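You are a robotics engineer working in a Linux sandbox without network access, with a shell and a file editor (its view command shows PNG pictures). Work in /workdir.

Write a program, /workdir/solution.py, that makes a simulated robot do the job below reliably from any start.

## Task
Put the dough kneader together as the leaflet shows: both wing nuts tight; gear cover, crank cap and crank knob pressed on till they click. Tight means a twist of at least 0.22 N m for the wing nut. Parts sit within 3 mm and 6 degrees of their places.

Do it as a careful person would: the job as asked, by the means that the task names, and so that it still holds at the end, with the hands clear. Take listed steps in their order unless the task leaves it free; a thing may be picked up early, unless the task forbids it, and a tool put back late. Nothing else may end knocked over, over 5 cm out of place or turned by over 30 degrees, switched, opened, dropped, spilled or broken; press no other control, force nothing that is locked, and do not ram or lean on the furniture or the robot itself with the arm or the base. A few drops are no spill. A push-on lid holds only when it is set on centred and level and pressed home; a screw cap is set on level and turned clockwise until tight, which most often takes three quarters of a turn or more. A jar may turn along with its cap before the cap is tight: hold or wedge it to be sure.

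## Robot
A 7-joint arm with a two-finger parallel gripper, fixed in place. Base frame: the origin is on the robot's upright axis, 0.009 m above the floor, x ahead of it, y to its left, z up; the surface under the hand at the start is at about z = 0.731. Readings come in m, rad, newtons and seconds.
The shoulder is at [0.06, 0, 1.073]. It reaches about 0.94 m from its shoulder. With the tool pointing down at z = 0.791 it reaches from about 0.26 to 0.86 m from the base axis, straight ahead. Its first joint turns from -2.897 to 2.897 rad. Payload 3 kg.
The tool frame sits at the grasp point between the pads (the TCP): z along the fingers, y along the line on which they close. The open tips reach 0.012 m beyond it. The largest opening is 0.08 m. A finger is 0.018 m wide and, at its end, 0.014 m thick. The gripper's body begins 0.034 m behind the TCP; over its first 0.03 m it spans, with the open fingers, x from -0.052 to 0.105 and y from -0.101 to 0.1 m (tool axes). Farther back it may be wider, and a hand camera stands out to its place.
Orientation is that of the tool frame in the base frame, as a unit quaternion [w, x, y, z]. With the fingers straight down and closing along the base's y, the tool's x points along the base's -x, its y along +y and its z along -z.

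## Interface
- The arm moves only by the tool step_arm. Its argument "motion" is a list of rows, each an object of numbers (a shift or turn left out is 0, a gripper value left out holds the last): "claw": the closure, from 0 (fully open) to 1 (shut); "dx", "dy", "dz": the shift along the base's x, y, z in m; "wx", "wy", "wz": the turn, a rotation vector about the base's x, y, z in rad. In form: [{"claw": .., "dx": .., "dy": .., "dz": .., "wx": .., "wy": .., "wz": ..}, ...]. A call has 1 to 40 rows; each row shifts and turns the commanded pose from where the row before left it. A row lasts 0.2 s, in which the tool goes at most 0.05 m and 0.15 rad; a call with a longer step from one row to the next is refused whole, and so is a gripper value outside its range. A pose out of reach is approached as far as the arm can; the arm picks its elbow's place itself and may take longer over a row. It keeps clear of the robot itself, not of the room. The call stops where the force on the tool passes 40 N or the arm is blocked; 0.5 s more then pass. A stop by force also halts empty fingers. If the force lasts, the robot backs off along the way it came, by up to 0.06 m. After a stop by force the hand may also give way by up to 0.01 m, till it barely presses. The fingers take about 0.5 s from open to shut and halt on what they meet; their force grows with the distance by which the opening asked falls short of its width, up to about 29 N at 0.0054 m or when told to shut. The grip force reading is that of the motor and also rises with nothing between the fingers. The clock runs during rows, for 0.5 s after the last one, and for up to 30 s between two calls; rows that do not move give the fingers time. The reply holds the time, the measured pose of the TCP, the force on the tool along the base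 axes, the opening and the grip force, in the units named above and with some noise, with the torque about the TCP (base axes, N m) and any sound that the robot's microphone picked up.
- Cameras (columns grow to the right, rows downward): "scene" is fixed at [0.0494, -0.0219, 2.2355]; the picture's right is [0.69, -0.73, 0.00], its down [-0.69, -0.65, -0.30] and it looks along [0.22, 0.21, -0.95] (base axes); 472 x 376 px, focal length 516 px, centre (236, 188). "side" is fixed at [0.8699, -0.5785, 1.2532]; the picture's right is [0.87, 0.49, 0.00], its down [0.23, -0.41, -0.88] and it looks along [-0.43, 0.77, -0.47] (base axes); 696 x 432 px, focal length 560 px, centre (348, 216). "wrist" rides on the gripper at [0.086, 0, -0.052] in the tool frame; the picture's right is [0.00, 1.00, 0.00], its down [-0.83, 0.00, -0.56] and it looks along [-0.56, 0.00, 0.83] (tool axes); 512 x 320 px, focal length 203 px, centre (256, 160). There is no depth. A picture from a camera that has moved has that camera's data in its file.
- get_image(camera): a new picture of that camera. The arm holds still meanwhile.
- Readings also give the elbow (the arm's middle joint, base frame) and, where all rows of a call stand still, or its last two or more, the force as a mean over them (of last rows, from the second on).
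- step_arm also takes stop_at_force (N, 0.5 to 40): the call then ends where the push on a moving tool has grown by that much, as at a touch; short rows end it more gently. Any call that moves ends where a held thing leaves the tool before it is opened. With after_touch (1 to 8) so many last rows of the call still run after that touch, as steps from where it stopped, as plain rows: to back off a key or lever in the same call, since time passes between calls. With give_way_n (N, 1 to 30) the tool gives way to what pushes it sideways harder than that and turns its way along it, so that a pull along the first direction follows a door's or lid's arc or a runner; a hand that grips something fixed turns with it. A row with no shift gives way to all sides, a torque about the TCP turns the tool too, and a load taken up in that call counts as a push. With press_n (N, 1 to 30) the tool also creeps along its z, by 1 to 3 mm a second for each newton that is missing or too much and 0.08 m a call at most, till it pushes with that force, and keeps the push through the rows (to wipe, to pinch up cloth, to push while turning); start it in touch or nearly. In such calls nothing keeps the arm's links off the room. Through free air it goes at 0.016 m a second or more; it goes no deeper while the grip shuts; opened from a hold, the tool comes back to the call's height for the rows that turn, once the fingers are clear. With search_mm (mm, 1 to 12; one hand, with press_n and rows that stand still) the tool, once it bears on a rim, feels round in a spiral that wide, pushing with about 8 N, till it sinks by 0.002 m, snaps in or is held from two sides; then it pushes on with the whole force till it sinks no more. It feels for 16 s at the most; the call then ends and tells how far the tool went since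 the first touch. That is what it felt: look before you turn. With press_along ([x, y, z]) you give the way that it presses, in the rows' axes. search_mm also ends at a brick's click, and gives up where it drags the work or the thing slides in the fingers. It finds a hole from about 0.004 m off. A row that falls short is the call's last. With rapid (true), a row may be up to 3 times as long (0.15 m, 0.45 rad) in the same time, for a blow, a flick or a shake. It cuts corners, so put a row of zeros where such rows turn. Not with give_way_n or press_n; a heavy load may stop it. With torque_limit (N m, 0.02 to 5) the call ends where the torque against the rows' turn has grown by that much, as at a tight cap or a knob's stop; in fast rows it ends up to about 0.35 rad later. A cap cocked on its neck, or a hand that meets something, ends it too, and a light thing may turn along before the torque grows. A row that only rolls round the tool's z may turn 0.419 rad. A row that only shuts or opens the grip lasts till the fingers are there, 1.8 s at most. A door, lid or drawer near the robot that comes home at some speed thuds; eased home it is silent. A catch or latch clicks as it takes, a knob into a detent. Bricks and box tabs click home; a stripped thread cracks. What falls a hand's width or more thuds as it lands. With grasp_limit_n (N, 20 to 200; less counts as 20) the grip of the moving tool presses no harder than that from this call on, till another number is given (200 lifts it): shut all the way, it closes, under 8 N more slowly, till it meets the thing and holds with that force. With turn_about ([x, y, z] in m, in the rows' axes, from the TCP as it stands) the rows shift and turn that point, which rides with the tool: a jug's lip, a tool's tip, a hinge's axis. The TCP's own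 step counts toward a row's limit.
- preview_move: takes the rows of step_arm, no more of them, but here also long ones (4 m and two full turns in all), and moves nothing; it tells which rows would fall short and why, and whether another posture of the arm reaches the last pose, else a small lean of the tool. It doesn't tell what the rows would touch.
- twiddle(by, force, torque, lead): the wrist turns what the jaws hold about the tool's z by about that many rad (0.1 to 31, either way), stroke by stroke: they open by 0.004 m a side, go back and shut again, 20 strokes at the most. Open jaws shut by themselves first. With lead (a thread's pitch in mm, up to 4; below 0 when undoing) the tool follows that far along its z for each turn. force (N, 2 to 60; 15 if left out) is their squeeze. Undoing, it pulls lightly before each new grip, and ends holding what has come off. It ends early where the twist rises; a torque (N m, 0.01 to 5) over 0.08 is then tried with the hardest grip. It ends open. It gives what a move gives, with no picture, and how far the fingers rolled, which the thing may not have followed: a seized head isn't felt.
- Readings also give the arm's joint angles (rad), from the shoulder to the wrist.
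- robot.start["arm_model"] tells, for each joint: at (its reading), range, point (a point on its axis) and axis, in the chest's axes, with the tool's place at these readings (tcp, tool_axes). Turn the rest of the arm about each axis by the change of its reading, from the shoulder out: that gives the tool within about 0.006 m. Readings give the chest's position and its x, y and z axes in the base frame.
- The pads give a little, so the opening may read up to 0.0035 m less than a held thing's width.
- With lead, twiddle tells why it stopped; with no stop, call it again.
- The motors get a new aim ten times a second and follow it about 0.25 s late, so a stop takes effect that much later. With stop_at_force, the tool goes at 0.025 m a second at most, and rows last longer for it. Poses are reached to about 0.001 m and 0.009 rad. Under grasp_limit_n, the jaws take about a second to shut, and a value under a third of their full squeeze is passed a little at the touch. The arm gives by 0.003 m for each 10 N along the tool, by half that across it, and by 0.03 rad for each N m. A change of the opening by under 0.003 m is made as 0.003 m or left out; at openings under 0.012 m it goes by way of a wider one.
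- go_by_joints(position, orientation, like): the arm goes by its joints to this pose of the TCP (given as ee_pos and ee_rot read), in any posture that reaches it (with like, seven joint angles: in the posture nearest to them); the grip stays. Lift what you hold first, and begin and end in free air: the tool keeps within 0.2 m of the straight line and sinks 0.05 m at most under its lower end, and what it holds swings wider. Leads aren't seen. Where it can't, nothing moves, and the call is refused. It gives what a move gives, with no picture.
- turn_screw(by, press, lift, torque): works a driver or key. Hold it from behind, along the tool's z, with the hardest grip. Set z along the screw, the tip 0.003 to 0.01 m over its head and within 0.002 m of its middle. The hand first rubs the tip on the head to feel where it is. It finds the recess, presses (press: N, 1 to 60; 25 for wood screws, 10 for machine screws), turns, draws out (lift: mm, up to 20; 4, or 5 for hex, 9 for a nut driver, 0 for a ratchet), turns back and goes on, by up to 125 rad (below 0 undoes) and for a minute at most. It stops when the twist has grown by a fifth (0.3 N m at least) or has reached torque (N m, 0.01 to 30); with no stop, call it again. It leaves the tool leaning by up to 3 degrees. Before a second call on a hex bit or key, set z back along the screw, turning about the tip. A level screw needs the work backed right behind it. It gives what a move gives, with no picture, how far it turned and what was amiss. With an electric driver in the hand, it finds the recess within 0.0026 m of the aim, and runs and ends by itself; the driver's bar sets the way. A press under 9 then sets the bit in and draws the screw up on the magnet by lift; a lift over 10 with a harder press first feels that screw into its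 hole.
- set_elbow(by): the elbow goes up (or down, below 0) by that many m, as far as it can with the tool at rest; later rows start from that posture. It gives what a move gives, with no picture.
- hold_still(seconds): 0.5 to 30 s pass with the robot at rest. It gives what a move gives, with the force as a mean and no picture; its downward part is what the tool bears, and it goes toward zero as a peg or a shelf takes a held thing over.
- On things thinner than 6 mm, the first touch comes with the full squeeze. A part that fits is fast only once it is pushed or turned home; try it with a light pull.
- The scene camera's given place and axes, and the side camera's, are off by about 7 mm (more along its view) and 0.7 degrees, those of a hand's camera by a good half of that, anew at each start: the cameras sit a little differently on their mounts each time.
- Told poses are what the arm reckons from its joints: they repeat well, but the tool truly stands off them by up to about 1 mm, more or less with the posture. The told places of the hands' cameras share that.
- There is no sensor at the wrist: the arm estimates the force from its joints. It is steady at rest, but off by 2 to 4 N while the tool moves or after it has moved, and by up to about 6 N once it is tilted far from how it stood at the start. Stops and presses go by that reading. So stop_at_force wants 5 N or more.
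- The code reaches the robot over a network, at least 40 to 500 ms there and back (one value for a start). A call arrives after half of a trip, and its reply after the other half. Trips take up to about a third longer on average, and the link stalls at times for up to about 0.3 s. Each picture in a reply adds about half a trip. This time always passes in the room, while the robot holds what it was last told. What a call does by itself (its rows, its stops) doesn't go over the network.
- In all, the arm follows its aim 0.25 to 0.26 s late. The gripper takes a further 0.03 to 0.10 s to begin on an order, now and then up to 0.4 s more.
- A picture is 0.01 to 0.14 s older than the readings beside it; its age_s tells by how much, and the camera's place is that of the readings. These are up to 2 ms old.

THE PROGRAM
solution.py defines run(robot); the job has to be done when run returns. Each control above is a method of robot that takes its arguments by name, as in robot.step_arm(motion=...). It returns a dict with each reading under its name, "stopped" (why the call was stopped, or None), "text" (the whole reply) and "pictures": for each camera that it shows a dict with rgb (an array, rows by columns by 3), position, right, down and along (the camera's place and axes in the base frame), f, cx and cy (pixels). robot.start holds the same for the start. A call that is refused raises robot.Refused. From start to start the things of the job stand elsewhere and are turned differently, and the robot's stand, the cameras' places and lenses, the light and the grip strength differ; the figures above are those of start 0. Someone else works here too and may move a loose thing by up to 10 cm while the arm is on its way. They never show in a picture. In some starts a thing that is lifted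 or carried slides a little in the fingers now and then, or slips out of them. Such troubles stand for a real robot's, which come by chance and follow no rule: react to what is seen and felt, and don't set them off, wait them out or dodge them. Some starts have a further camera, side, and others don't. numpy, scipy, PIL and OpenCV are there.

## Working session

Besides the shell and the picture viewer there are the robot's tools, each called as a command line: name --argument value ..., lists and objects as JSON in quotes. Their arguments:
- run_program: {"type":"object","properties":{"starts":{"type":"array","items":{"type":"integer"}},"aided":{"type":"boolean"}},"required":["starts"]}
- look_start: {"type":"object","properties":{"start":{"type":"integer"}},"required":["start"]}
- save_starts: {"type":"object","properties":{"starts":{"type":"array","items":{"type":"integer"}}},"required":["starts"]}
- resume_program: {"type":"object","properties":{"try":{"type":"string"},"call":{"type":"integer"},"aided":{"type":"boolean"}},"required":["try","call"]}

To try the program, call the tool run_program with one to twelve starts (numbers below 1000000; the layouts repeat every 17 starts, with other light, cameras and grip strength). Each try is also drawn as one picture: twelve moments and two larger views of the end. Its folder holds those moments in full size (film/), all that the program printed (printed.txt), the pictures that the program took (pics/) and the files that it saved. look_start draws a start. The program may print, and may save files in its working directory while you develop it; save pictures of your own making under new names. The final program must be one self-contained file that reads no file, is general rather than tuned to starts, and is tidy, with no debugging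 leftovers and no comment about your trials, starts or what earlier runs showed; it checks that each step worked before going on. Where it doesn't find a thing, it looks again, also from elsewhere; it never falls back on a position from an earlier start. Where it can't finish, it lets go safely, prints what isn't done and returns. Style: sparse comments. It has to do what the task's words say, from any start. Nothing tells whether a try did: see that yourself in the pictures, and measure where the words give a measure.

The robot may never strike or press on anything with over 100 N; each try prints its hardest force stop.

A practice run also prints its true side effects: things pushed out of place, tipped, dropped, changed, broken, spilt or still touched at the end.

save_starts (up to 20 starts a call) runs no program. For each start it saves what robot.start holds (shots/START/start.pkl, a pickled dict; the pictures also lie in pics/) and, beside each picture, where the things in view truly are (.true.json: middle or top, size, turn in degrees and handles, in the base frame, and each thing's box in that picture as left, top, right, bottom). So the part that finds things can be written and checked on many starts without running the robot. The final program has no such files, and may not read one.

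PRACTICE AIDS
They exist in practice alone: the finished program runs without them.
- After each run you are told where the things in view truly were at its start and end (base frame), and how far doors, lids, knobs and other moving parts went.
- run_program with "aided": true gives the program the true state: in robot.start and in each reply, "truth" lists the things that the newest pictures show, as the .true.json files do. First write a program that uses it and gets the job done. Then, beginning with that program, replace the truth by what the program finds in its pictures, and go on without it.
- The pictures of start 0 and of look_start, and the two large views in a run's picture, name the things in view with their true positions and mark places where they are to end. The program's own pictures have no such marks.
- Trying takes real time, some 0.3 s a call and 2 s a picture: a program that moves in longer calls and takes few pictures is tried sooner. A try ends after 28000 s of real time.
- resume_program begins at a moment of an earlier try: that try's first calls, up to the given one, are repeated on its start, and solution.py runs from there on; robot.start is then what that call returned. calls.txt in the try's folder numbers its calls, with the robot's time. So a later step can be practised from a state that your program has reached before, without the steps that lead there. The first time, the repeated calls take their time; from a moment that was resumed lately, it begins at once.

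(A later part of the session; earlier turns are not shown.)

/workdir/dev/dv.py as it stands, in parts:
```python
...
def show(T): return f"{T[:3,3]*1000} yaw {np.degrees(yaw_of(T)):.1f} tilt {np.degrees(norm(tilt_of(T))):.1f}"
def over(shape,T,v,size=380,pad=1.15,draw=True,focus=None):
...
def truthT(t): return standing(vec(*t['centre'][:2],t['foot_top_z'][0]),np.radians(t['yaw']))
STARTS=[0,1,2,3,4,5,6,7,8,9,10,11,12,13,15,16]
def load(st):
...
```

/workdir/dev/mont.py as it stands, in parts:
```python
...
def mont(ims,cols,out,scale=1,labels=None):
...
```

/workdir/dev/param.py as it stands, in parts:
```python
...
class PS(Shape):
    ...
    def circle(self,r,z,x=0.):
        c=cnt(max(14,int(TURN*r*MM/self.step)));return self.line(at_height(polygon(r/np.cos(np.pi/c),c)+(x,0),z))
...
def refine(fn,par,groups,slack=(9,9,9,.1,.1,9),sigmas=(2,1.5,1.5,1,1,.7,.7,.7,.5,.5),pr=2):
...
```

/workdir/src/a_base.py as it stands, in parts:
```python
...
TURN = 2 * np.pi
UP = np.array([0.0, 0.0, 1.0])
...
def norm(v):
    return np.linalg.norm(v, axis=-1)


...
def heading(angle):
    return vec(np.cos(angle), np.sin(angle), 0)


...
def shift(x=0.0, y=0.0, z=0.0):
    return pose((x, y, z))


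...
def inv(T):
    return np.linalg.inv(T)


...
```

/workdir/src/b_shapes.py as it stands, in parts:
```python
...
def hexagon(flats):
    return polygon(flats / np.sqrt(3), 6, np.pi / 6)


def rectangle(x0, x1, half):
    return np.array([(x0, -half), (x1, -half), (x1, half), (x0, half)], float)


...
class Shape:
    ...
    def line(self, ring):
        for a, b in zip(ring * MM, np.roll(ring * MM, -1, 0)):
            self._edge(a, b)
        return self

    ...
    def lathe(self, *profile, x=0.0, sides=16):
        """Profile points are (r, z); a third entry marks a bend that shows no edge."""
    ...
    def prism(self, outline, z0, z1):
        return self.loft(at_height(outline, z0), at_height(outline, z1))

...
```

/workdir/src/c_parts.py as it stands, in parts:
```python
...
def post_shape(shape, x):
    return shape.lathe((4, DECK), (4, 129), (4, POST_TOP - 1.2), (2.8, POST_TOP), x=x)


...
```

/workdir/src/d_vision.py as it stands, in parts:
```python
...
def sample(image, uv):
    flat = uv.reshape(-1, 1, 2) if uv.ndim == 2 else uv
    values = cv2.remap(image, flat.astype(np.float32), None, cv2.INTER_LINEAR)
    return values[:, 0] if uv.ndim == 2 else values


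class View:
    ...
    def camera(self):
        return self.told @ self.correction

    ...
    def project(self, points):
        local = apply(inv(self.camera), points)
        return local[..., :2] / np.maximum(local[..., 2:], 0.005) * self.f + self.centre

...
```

View /workdir/tmp/b.png

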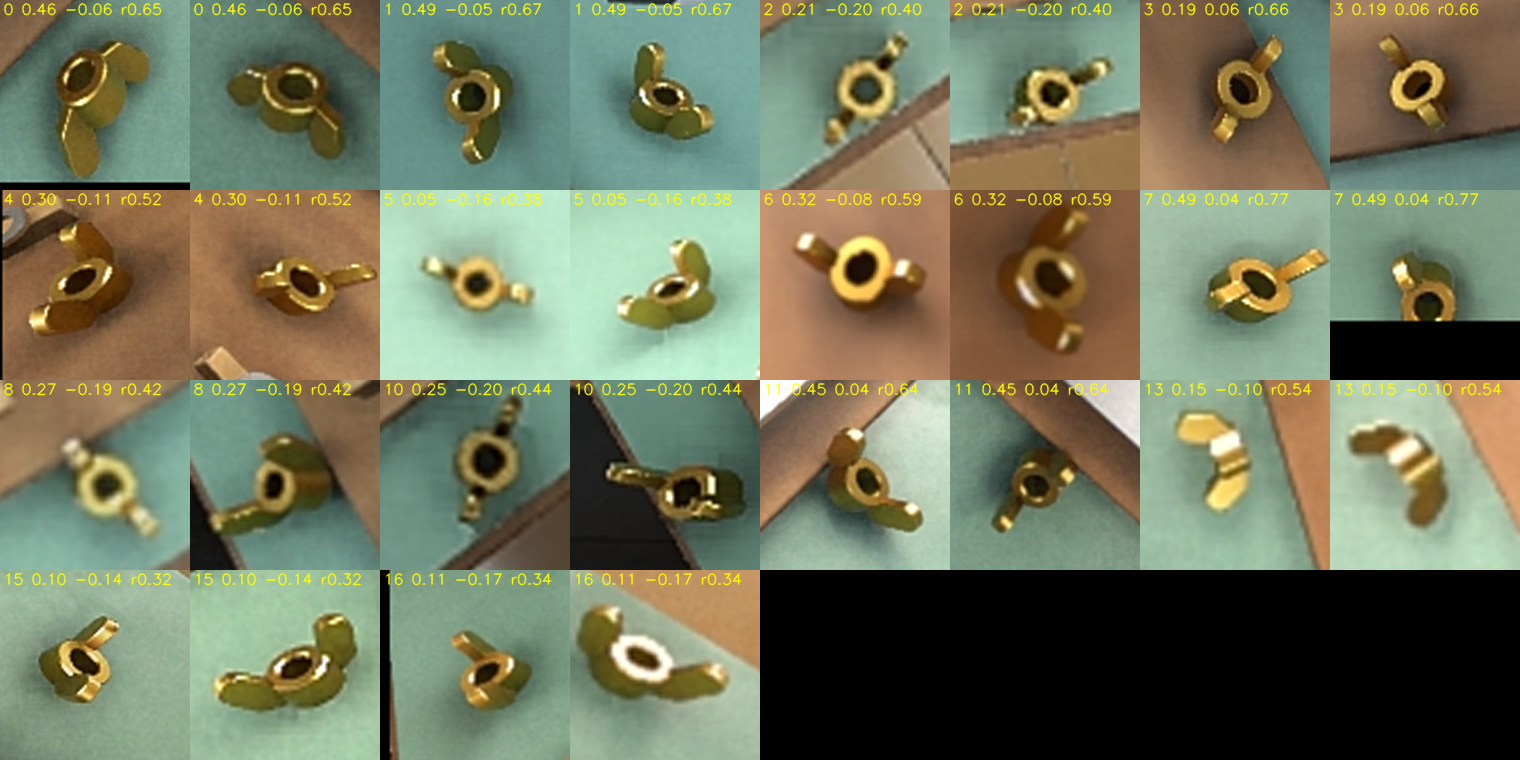

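```bash
cd /workdir && cat > tmp/c5.py <<'E'
import sys;sys.path.insert(0,'/workdir/dev')
from param import *
H=at_height;I=[];D={s:load(s) for s in (1,4,5,7,8,15,16)}
def near(V,p,n): return sorted([v for v in V if sample(v.free,v.project(p[None]))[0]==255],key=lambda v:norm(v.camera[:3,3]-p))[:n]
def do(name,fn,par,Ts,n=6,sl=(9,9,.3,.1,.1,9),sig=(2,2,1.5,1.5,1,1,1,.7,.7,.7),ks=(0,1),pr=2,sz=390):
    G=[];sh=fn(**par)
    for s,T in Ts:
        V=near(D[s][0],T[:3,3]+UP*.02,n);T2,m=fit(sh,T,V,sl,(6,4,2.5,1.5,1));G.append([T2,V]);print('  init',show(inv(T)@T2))
    print(name,end=': ');sh=refine(fn,par,G,sl,sig,pr)
    for k in ks: I.append(over(sh,G[0][0],G[0][1][k],sz))
def blade(z0,r0,r1,zb,zt,L,an,c,t,zb2,zt2,a0):
    s=PS(1.2).lathe((11,z0),(11,50)).line(H(hexagon(10.2),50))
    for a in np.arange(3)*TURN/3+a0/30:
        s.fin([(r0,zb),(r1,zb),(r1,zt),(r0,zt)],t,angle=a)
        s.fin([(0,zb),(L-c,zb2),(L,zb2+c),(L,zt2-c),(L-c,zt2),(0,zt)],t,r1*heading(a)[:2],a+an/20)
    return s
do('blade',blade,dict(z0=20,r0=13,r1=36,zb=0,zt=26,L=21,an=9,c=3,t=3.5,zb2=0,zt2=23,a0=0),[(s,D[s][1]['dough blade']@shift(-.0085,.0025)) for s in (4,7,15)],ks=(0,1,2,3),sig=(4,4,3,3,2,2,1.5,1.5,1,1,1,.7,.7))
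def nut(r,r2,h,ri,t,z0,x1,z1,x2,z2,x3,z3,x4,z4,x5,z5,z6):
    s=PS(.7).lathe((r,0),(r2,h)).circle(ri,h)
    for a in (0,np.pi): s.fin([(7.5,z0),(x1,z1),(x2,z2),(x3,z3),(x4,z4),(x5,z5),(7.5,z6)],t,angle=a)
    return s
do('nut',nut,dict(r=8,r2=7.5,h=10,ri=4.2,t=3.6,z0=2,x1=14,z1=5,x2=18,z2=12,x3=17.5,z3=17,x4=15,z4=18,x5=11,z5=16,z6=9),[(4,truthT(t)) for t in D[4][2] if t['name']=='wing nut'],ks=(0,1,2),sig=(1.5,1.5,1,1,1,.7,.7),pr=1)
do('knob',lambda r0,r1,r2,r3,r4,h,z3:PS(1).lathe((r0,0),(r1,9,0),(r2,20,0),(r3,z3,0),(r4,h)),dict(r0=9,r1=10,r2=13,r3=13,r4=9,h=32,z3=27),[(s,D[s][1]['brass bush']@shift(-.115)) for s in (7,15,16)])
do('cover',lambda a,b,w,h,r:PS(1.5).prism(rectangle(a,b,w),0,h).circle(r,h,PIN_X),dict(a=-28,b=49,w=28,h=33,r=8.2),[(s,D[s][1]['brass bush']@shift(-.1,.135)) for s in (7,15,16)],ks=(0,2))
do('bowl',lambda r0,z0,r1,r2,r3,h,r5,z5,pr,ph:PS(2).lathe((r0,z0),(r1,88,0),(r2,88.5,0),(r2,h),(r3,h),(r5,z5),sides=40).lathe((pr,z5),(pr,ph-1),(pr-1,ph)),dict(r0=68,z0=8,r1=82,r2=84.3,r3=81.5,h=90,r5=67,z5=9,pr=3.5,ph=22),[(s,D[s][1]['kneader bowl']) for s in (4,5,7,8,16)],n=9,ks=(0,3,5))
def base(L,W,y1,x2,y2,x3,y3,x4,y4,x5,z0,d,ro,ri,h):
    q=np.array([(L,y1),(x2,y2),(x3,y3),(x4,y4),(x5,W)]);hf=np.r_[q,q[::-1]*(-1,1)]
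    s=PS(3).prism(np.r_[hf,-hf],z0,d).lathe((ro,d),(ro,h),(ri,h),(ri,d),sides=32);return post_shape(post_shape(s,120),-120)
do('base',base,dict(L=140,W=85,y1=40,x2=138,y2=47.5,x3=131,y3=54.5,x4=66,y4=83,x5=56,z0=1,d=18,ro=63,ri=58,h=22),[(s,D[s][1]['kneader base']) for s in D],n=14,ks=(0,4),sl=(9,9,.1,.1,.1,9),sig=(1,1,.7,.7,.7,.7))
mont(I,4,'tmp/a.png')
print([t for s in STARTS for t in load(s)[2] if t['name'][:5] in('gear ','crank')])
E
python3 tmp/c5.py | grep -v "^     "
```

```text
  init [-0.63  3.78  0.54] yaw 0.9 tilt 0.0
  init [-0.22  1.49  0.19] yaw 0.8 tilt 0.0
  init [-0.26  2.48  0.01] yaw 0.6 tilt 0.0
blade: z0=20.66 r0=10.77 r1=35.33 zb=0.86 zt=28.86 L=23.76 an=9.77 c=2.69 t=3.99 zb2=1.07 zt2=22.37 a0=0.01?
  init [-1.02 -1.79 -0.07] yaw -0.6 tilt 0.0
  init [-0.99  1.66 -0.1 ] yaw -0.7 tilt 0.0
nut: r=7.66 r2=7.77 h=9.52 ri=4.24 t=3.72 z0=0.97? x1=13.95? z1=4.45? x2=17.78 z2=12.49? x3=17.52 z3=15.62 x4=13.84? z4=17.69 x5=10.71 z5=17.15 z6=11.22?
  init [-4.82  0.54  0.84] yaw -7.0 tilt 0.0
  init [-5.7  -0.33  0.93] yaw -5.0 tilt 0.0
  init [-6.44  0.15  0.81] yaw -7.5 tilt 0.0
knob: r0=9.49 r1=9.90 r2=12.74 r3=12.95 r4=9.07 h=34.54 z3=28.88?
  init [-4.18 -0.48 -0.59] yaw 0.3 tilt 0.2
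  init [-4.05 -1.13 -1.35] yaw 0.0 tilt 0.1
  init [-5.05 -0.77 -1.55] yaw -0.1 tilt 0.1
cover: a=-29.63 b=51.06 w=28.87 h=30.71 r=7.95
  init [ 2.09  1.67 -0.1 ] yaw -7.7 tilt 0.0
  init [-0.8   1.01 -0.18] yaw -7.7 tilt 0.1
  init [-0.83 -1.61 -0.13] yaw -6.9 tilt 0.1
  init [-1.9   0.01 -0.06] yaw -11.1 tilt 0.1
  init [-0.82 -0.92 -0.05] yaw -6.4 tilt 0.1
bowl: r0=71.41 z0=10.09 r1=83.67 r2=84.49 r3=84.48 h=90.43 r5=69.51 z5=7.93 pr=3.00 ph=21.56?Traceback (most recent call last):
  File "/workdir/tmp/c5.py", line 25, in <module>
    do('bowl',lambda r0,z0,r1,r2,r3,h,r5,z5,pr,ph:PS(2).lathe((r0,z0),(r1,88,0),(r2,88.5,0),(r2,h),(r3,h),(r5,z5),sides=40).lathe((pr,z5),(pr,ph-1),(pr-1,ph)),dict(r0=68,z0=8,r1=82,r2=84.3,r3=81.5,h=90,r5=67,z5=9,pr=3.5,ph=22),[(s,D[s][1]['kneader bowl']) for s in (4,5,7,8,16)],n=9,ks=(0,3,5))
    ~~^^^^^^^^^^^^^^^^^^^^^^^^^^^^^^^^^^^^^^^^^^^^^^^^^^^^^^^^^^^^^^^^^^^^^^^^^^^^^^^^^^^^^^^^^^^^^^^^^^^^^^^^^^^^^^^^^^^^^^^^^^^^^^^^^^^^^^^^^^^^^^^^^^^^^^^^^^^^^^^^^^^^^^^^^^^^^^^^^^^^^^^^^^^^^^^^^^^^^^^^^^^^^^^^^^^^^^^^^^^^^^^^^^^^^^^^^^^^^^^^^^^^^^^^^^^^^^^^^^^^^^^^^^^^^^^^^^^^^^^^^^^^^^^^
  File "/workdir/tmp/c5.py", line 10, in do
    for k in ks: I.append(over(sh,G[0][0],G[0][1][k],sz))
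                                          ~~~~~~~^^^
IndexError: list index out of range
```

View /workdir/tmp/a.png

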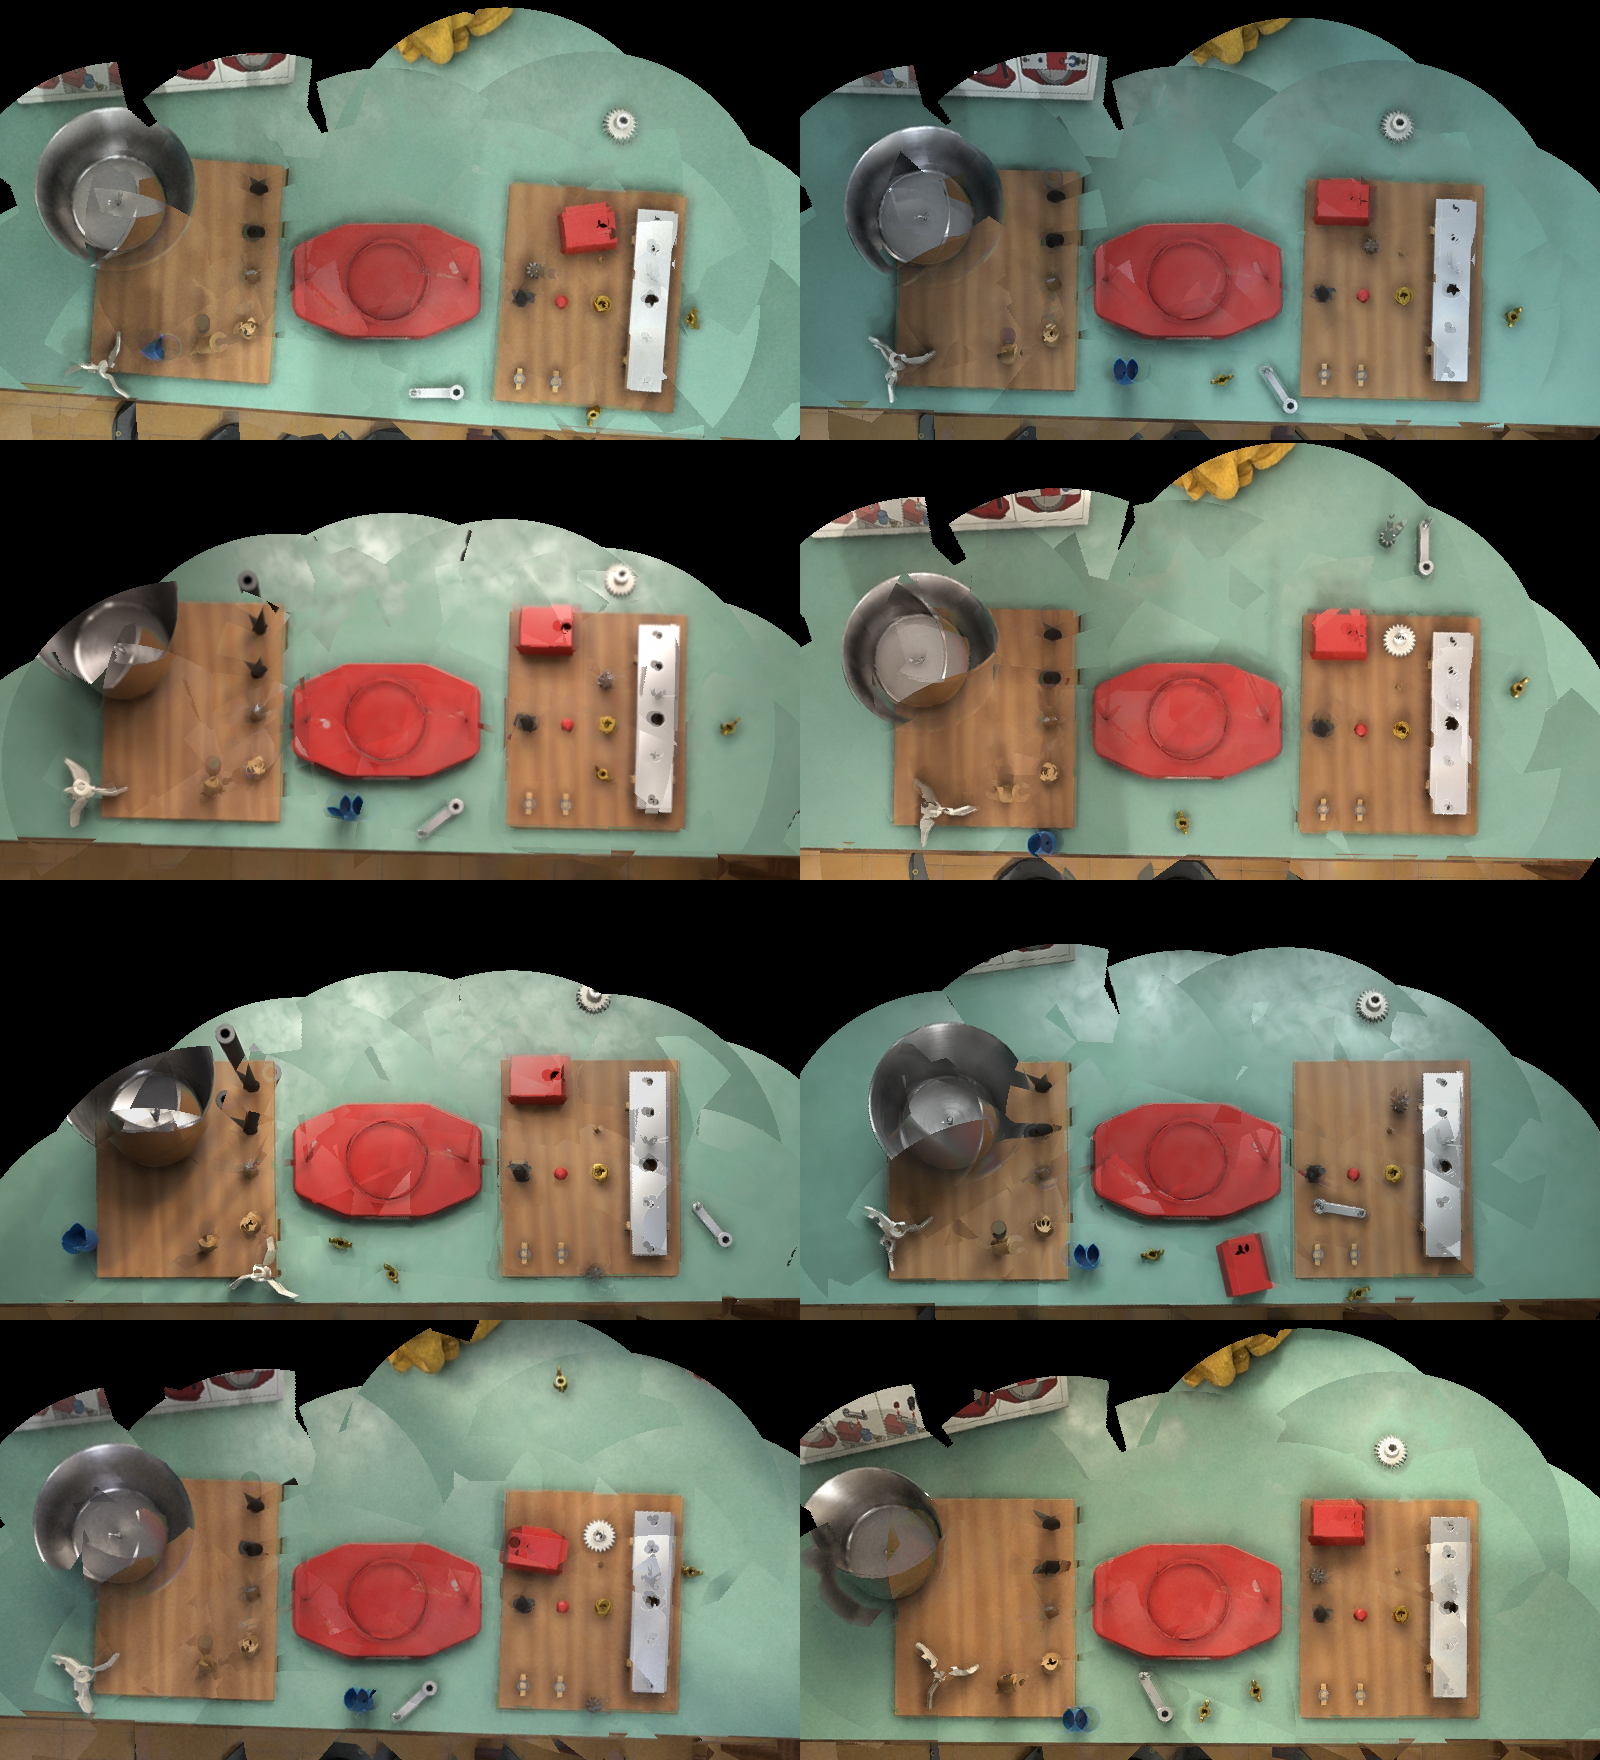

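```bash
cd /workdir && ls -la . src dev tmp runs && cat src/a_base.py src/b_shapes.py
```

```text
.:
total 44
drwxr-xr-x  9 agent agent 4096 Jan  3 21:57 .
drwxr-xr-x 22 root  root  4096 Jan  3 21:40 ..
drwxr-xr-x  2 agent agent 4096 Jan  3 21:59 dev
drwxr-xr-x  2 agent agent 4096 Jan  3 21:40 pics
drwxr-xr-x 22 agent agent 4096 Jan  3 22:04 runs
drwxr-xr-x 19 agent agent 4096 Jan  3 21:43 shots
-rw-r--r--  1 agent agent 4688 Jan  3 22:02 solution.py
drwxr-xr-x  2 agent agent 4096 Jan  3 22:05 src
drwxr-xr-x  3 agent agent 4096 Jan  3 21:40 start0
drwxr-xr-x  2 agent agent 4096 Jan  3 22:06 tmp

dev:
total 32
drwxr-xr-x 2 agent agent 4096 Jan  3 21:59 .
drwxr-xr-x 9 agent agent 4096 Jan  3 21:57 ..
-rw-r--r-- 1 agent agent 2081 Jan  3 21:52 ba.py
-rw-r--r-- 1 agent agent 1564 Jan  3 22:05 dv.py
-rw-r--r-- 1 agent agent 1627 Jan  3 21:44 lib0.py
-rw-r--r-- 1 agent agent 1428 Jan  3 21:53 meas.py
-rw-r--r-- 1 agent agent  732 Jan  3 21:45 mont.py
-rw-r--r-- 1 agent agent 2445 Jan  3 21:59 param.py

runs:
total 88
drwxr-xr-x 22 agent agent 4096 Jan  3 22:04 .
drwxr-xr-x  9 agent agent 4096 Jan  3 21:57 ..
drwxr-xr-x  3 agent agent 4096 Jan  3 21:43 002_start1
drwxr-xr-x  4 agent agent 4096 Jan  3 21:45 003_start0
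drwxr-xr-x  4 agent agent 4096 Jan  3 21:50 004_start0
drwxr-xr-x  4 agent agent 4096 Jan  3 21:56 005_start1
drwxr-xr-x  4 agent agent 4096 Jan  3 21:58 006_start0
drwxr-xr-x  4 agent agent 4096 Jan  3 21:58 006_start13
drwxr-xr-x  4 agent agent 4096 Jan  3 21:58 006_start2
drwxr-xr-x  4 agent agent 4096 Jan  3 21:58 006_start6
drwxr-xr-x  4 agent agent 4096 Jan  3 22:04 007_start1
drwxr-xr-x  4 agent agent 4096 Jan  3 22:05 007_start10
drwxr-xr-x  4 agent agent 4096 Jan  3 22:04 007_start11
drwxr-xr-x  4 agent agent 4096 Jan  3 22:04 007_start12
drwxr-xr-x  4 agent agent 4096 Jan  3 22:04 007_start15
drwxr-xr-x  4 agent agent 4096 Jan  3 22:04 007_start16
drwxr-xr-x  4 agent agent 4096 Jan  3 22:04 007_start3
drwxr-xr-x  4 agent agent 4096 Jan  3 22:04 007_start4
drwxr-xr-x  4 agent agent 4096 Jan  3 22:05 007_start5
drwxr-xr-x  4 agent agent 4096 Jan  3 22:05 007_start7
drwxr-xr-x  4 agent agent 4096 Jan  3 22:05 007_start8
drwxr-xr-x  4 agent agent 4096 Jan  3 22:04 007_start9

src:
total 36
drwxr-xr-x 2 agent agent 4096 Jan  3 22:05 .
drwxr-xr-x 9 agent agent 4096 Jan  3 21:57 ..
-rw-r--r-- 1 agent agent 2246 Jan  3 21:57 a_base.py
-rw-r--r-- 1 agent agent 5516 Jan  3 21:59 b_shapes.py
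-rw-r--r-- 1 agent agent 3115 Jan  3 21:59 c_parts.py
-rw-r--r-- 1 agent agent 8323 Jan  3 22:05 d_vision.py

tmp:
total 16968
drwxr-xr-x 2 agent agent    4096 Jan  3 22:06 .
drwxr-xr-x 9 agent agent    4096 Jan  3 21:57 ..
-rw-r--r-- 1 agent agent 3173555 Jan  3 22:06 a.png
-rw-r--r-- 1 agent agent    1298 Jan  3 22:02 arm0.py
-rw-r--r-- 1 agent agent 1216784 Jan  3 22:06 b.png
-rw-r--r-- 1 agent agent     945 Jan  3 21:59 c1.py
-rw-r--r-- 1 agent agent    1468 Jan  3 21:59 c2.py
-rw-r--r-- 1 agent agent    3342 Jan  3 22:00 c3.py
-rw-r--r-- 1 agent agent    1256 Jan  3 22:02 c4.py
-rw-r--r-- 1 agent agent    2859 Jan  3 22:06 c5.py
-rw-r--r-- 1 agent agent    1398 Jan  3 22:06 d1.py
-rw-r--r-- 1 agent agent     873 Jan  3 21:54 m2.py
-rw-r--r-- 1 agent agent    1119 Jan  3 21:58 m3.py
-rw-r--r-- 1 agent agent 2553404 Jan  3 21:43 scene_0.png
-rw-r--r-- 1 agent agent 2305156 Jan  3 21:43 scene_9.png
-rw-r--r-- 1 agent agent 2896991 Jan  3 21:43 side_0.png
-rw-r--r-- 1 agent agent 2377954 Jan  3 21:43 side_12.png
-rw-r--r-- 1 agent agent 2784182 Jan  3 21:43 side_6.png
-rw-r--r-- 1 agent agent    1212 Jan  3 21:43 tab.py
-rw-r--r-- 1 agent agent     757 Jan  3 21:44 tri.py
"""Assembles the dough kneader, steering by the hand camera and by touch."""
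import cv2
import numpy as np
from scipy.ndimage import maximum_filter
from scipy.spatial.transform import Rotation

MM = 0.001
TURN = 2 * np.pi
UP = np.array([0.0, 0.0, 1.0])


# ---------------------------------------------------------------- poses

def vec(*values):
    return np.array(values, float)


def norm(v):
    return np.linalg.norm(v, axis=-1)


def unit(v):
    return v / np.maximum(norm(v), 1e-12)[..., None]


def wrap(angle, period=TURN):
    return (angle + period / 2) % period - period / 2


def heading(angle):
    return vec(np.cos(angle), np.sin(angle), 0)


def pose(place=(0, 0, 0), turn=(0, 0, 0)):
    T = np.eye(4)
    T[:3, :3] = Rotation.from_rotvec(turn).as_matrix()
    T[:3, 3] = place
    return T


def shift(x=0.0, y=0.0, z=0.0):
    return pose((x, y, z))


def spin(angle):
    return pose(turn=(0, 0, angle))


def inv(T):
    return np.linalg.inv(T)


def apply(T, points):
    return points @ T[:3, :3].T + T[:3, 3]


def turn_of(T):
    return Rotation.from_matrix(T[:3, :3]).as_rotvec()


def tilt_of(T):
    """The shortest turn that takes the vertical to the frame's z."""
    axis = np.cross(UP, T[:3, 2])
    return unit(axis) * np.arctan2(norm(axis), T[2, 2])


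def yaw_of(T):
    level = pose(turn=-tilt_of(T)) @ T
    return np.arctan2(level[1, 0], level[0, 0])


def standing(place, yaw=0.0, tilt=(0, 0, 0)):
    return pose(place, tilt) @ spin(yaw)


# A "hand" frame is the tool frame turned over: z up the fingers, x away from the camera.
FLIP = pose(turn=(0, np.pi, 0))
SHOULDER = vec(0.06, 0, 1.073)
MOUNT = np.array([[0, 0.82685, 0.56243, -0.0864],
                  [1, 0, 0, 0.0017],
                  [0, 0.56243, -0.82685, 0.0537],
                  [0, 0, 0, 1]])


def bearing(place):
    return np.arctan2(place[1] - SHOULDER[1], place[0] - SHOULDER[0])


def radius(place):
    return norm(place[:2] - SHOULDER[:2])


def leaning(place, yaw, lean):
    """A hand whose fingers point ahead by the angle lean."""
    return standing(place, yaw) @ pose(turn=(0, -lean, 0))


def viewing(target, yaw, lean, distance):
    return leaning(target, yaw, lean) @ pose(-MOUNT[:3, 3] - MOUNT[:3, 2] * distance)


# ---------------------------------------------------------------- shapes (given in mm)

def polygon(r, sides, phase=0.0):
    angles = phase + np.arange(sides) * TURN / sides
    return r * np.c_[np.cos(angles), np.sin(angles)]


def hexagon(flats):
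    return polygon(flats / np.sqrt(3), 6, np.pi / 6)


def rectangle(x0, x1, half):
    return np.array([(x0, -half), (x1, -half), (x1, half), (x0, half)], float)


def cog(count, flank, phase=0.0):
    tooth = [complex(r, -w) for r, w in flank] + [complex(r, w) for r, w in flank[::-1]]
    rim = np.outer(np.exp(1j * (phase + np.arange(count) * TURN / count)), tooth).ravel()
    return np.c_[rim.real, rim.imag]


def at_height(outline, z):
    return np.c_[outline, np.full(len(outline), z)]


class Shape:
    """Edge points, round walls and hiding faces of a rigid thing."""

    def __init__(self, step):
        self.step = step * MM
        self.points, self.tangents = np.zeros((0, 3)), np.zeros((0, 3))
        self.walls, self.faces = np.zeros((0, 5)), np.zeros((0, 3, 3))
        self.cloud = np.zeros((0, 3))

    def _between(self, a, b, step):
        count = max(1, int(round(norm(b - a) / step)))
        return a + np.outer((np.arange(count) + 0.5) / count, b - a)

    def _edge(self, a, b):
        points = self._between(a, b, self.step)
        self.points = np.r_[self.points, points]
        self.tangents = np.r_[self.tangents, np.tile(unit(b - a), (len(points), 1))]

    def _skin(self, rings, capped=True):
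        for low, high in zip(rings, rings[1:]):
            self.cloud = np.vstack([self.cloud] + [self._between(a, b, 4 * MM) for a, b in zip(low, high)])
        for ring in rings:
            self.cloud = np.vstack([self.cloud, ring] + [self._between(a, b, 4 * MM) for a, b in
                                                         zip(ring, np.roll(ring, -1, 0)) if norm(b - a) > 5 * MM])
        if capped:
            rings = [rings[0] * 0 + rings[0].mean(0)] + rings + [rings[-1] * 0 + rings[-1].mean(0)]
        for a, d in zip(rings, rings[1:]):
            b, c = np.roll(a, -1, 0), np.roll(d, -1, 0)
            self.faces = np.r_[self.faces, np.stack([a, b, c], 1), np.stack([a, c, d], 1)]
        normals = np.cross(self.faces[:, 1] - self.faces[:, 0], self.faces[:, 2] - self.faces[:, 0])
        solid = norm(normals) > 1e-9
        self.faces, self.normals = self.faces[solid], normals[solid]

    def line(self, ring):
        for a, b in zip(ring * MM, np.roll(ring * MM, -1, 0)):
            self._edge(a, b)
        return self

    def circle(self, r, z, x=0.0):
        count = max(14, int(TURN * r * MM / self.step))
        return self.line(at_height(polygon(r / np.cos(np.pi / count), count) + (x, 0), z))

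    def lathe(self, *profile, x=0.0, sides=16):
        """Profile points are (r, z); a third entry marks a bend that shows no edge."""
        for r, z, *smooth in profile:
            if not smooth:
                self.circle(r, z, x)
        corners = np.array([p[:2] for p in profile]) * MM
        for a, b in zip(corners, corners[1:]):
            if b[1] > a[1]:
                rz = self._between(a, b, self.step)
                slope = (b[0] - a[0]) / (b[1] - a[1])
                self.walls = np.r_[self.walls, [(x * MM, 0, z, r, slope) for r, z in rz]]
        self._skin([at_height(polygon(r, sides) + (x * MM, 0), z) for r, z in corners])
        return self

    def loft(self, *rings):
        for ring in rings:
            self.line(ring)
        rings = [ring * MM for ring in rings]
        ways = unit(np.roll(rings[0], -1, 0) - rings[0])
        for k in np.flatnonzero((ways * np.roll(ways, 1, 0)).sum(1) < 0.7):
            for low, high in zip(rings, rings[1:]):
                self._edge(low[k], high[k])
        self._skin(rings)
        return self

    def prism(self, outline, z0, z1):
        return self.loft(at_height(outline, z0), at_height(outline, z1))

    def fin(self, outline, thickness, start=(0, 0), angle=0.0):
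        """An upright plate; its outline is (distance from start, z)."""
        T = standing((*start, 0), angle)
        return self.loft(*[apply(T, np.array([(x, y, z) for x, z in outline]))
                           for y in (thickness / 2, -thickness / 2)])

    def hides(self, points, eye):
        faces = self.faces - eye
        faces = faces[(faces[:, 0] * unit(self.normals)).sum(1) < -1e-5]
        rays = (points - eye).astype(np.float32)
        blend = np.linalg.inv(faces).astype(np.float32)
        a, b, c = (rays @ blend[:, :, k].T for k in range(3))
        behind = a + b + c > 1 + (0.4 * MM / norm(rays))[:, None]
        return (behind & (np.minimum(np.minimum(a, b), c) > -1e-4)).any(1)

    def edges(self, eye):
        """Points and tangents of the edges and outlines seen from eye."""
        way = eye - self.walls[:, :3]
        r, slope = self.walls[:, 3], self.walls[:, 4]
        cosine = (r + slope * way[:, 2]) / np.maximum(norm(way[:, :2]), 1e-6)
        has = abs(cosine) < 1
        points, tangents = [self.points], [self.tangents]
        for side in (-1, 1):
            angle = np.arctan2(way[has, 1], way[has, 0]) + side * np.arccos(cosine[has])
            out = np.c_[np.cos(angle), np.sin(angle), 0 * angle]
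            points.append(self.walls[has, :3] + out * r[has, None])
            tangents.append(unit(out * slope[has, None] + UP))
        points, tangents = np.vstack(points), np.vstack(tangents)
        seen = ~self.hides(points, eye)
        return points[seen], tangents[seen]
```

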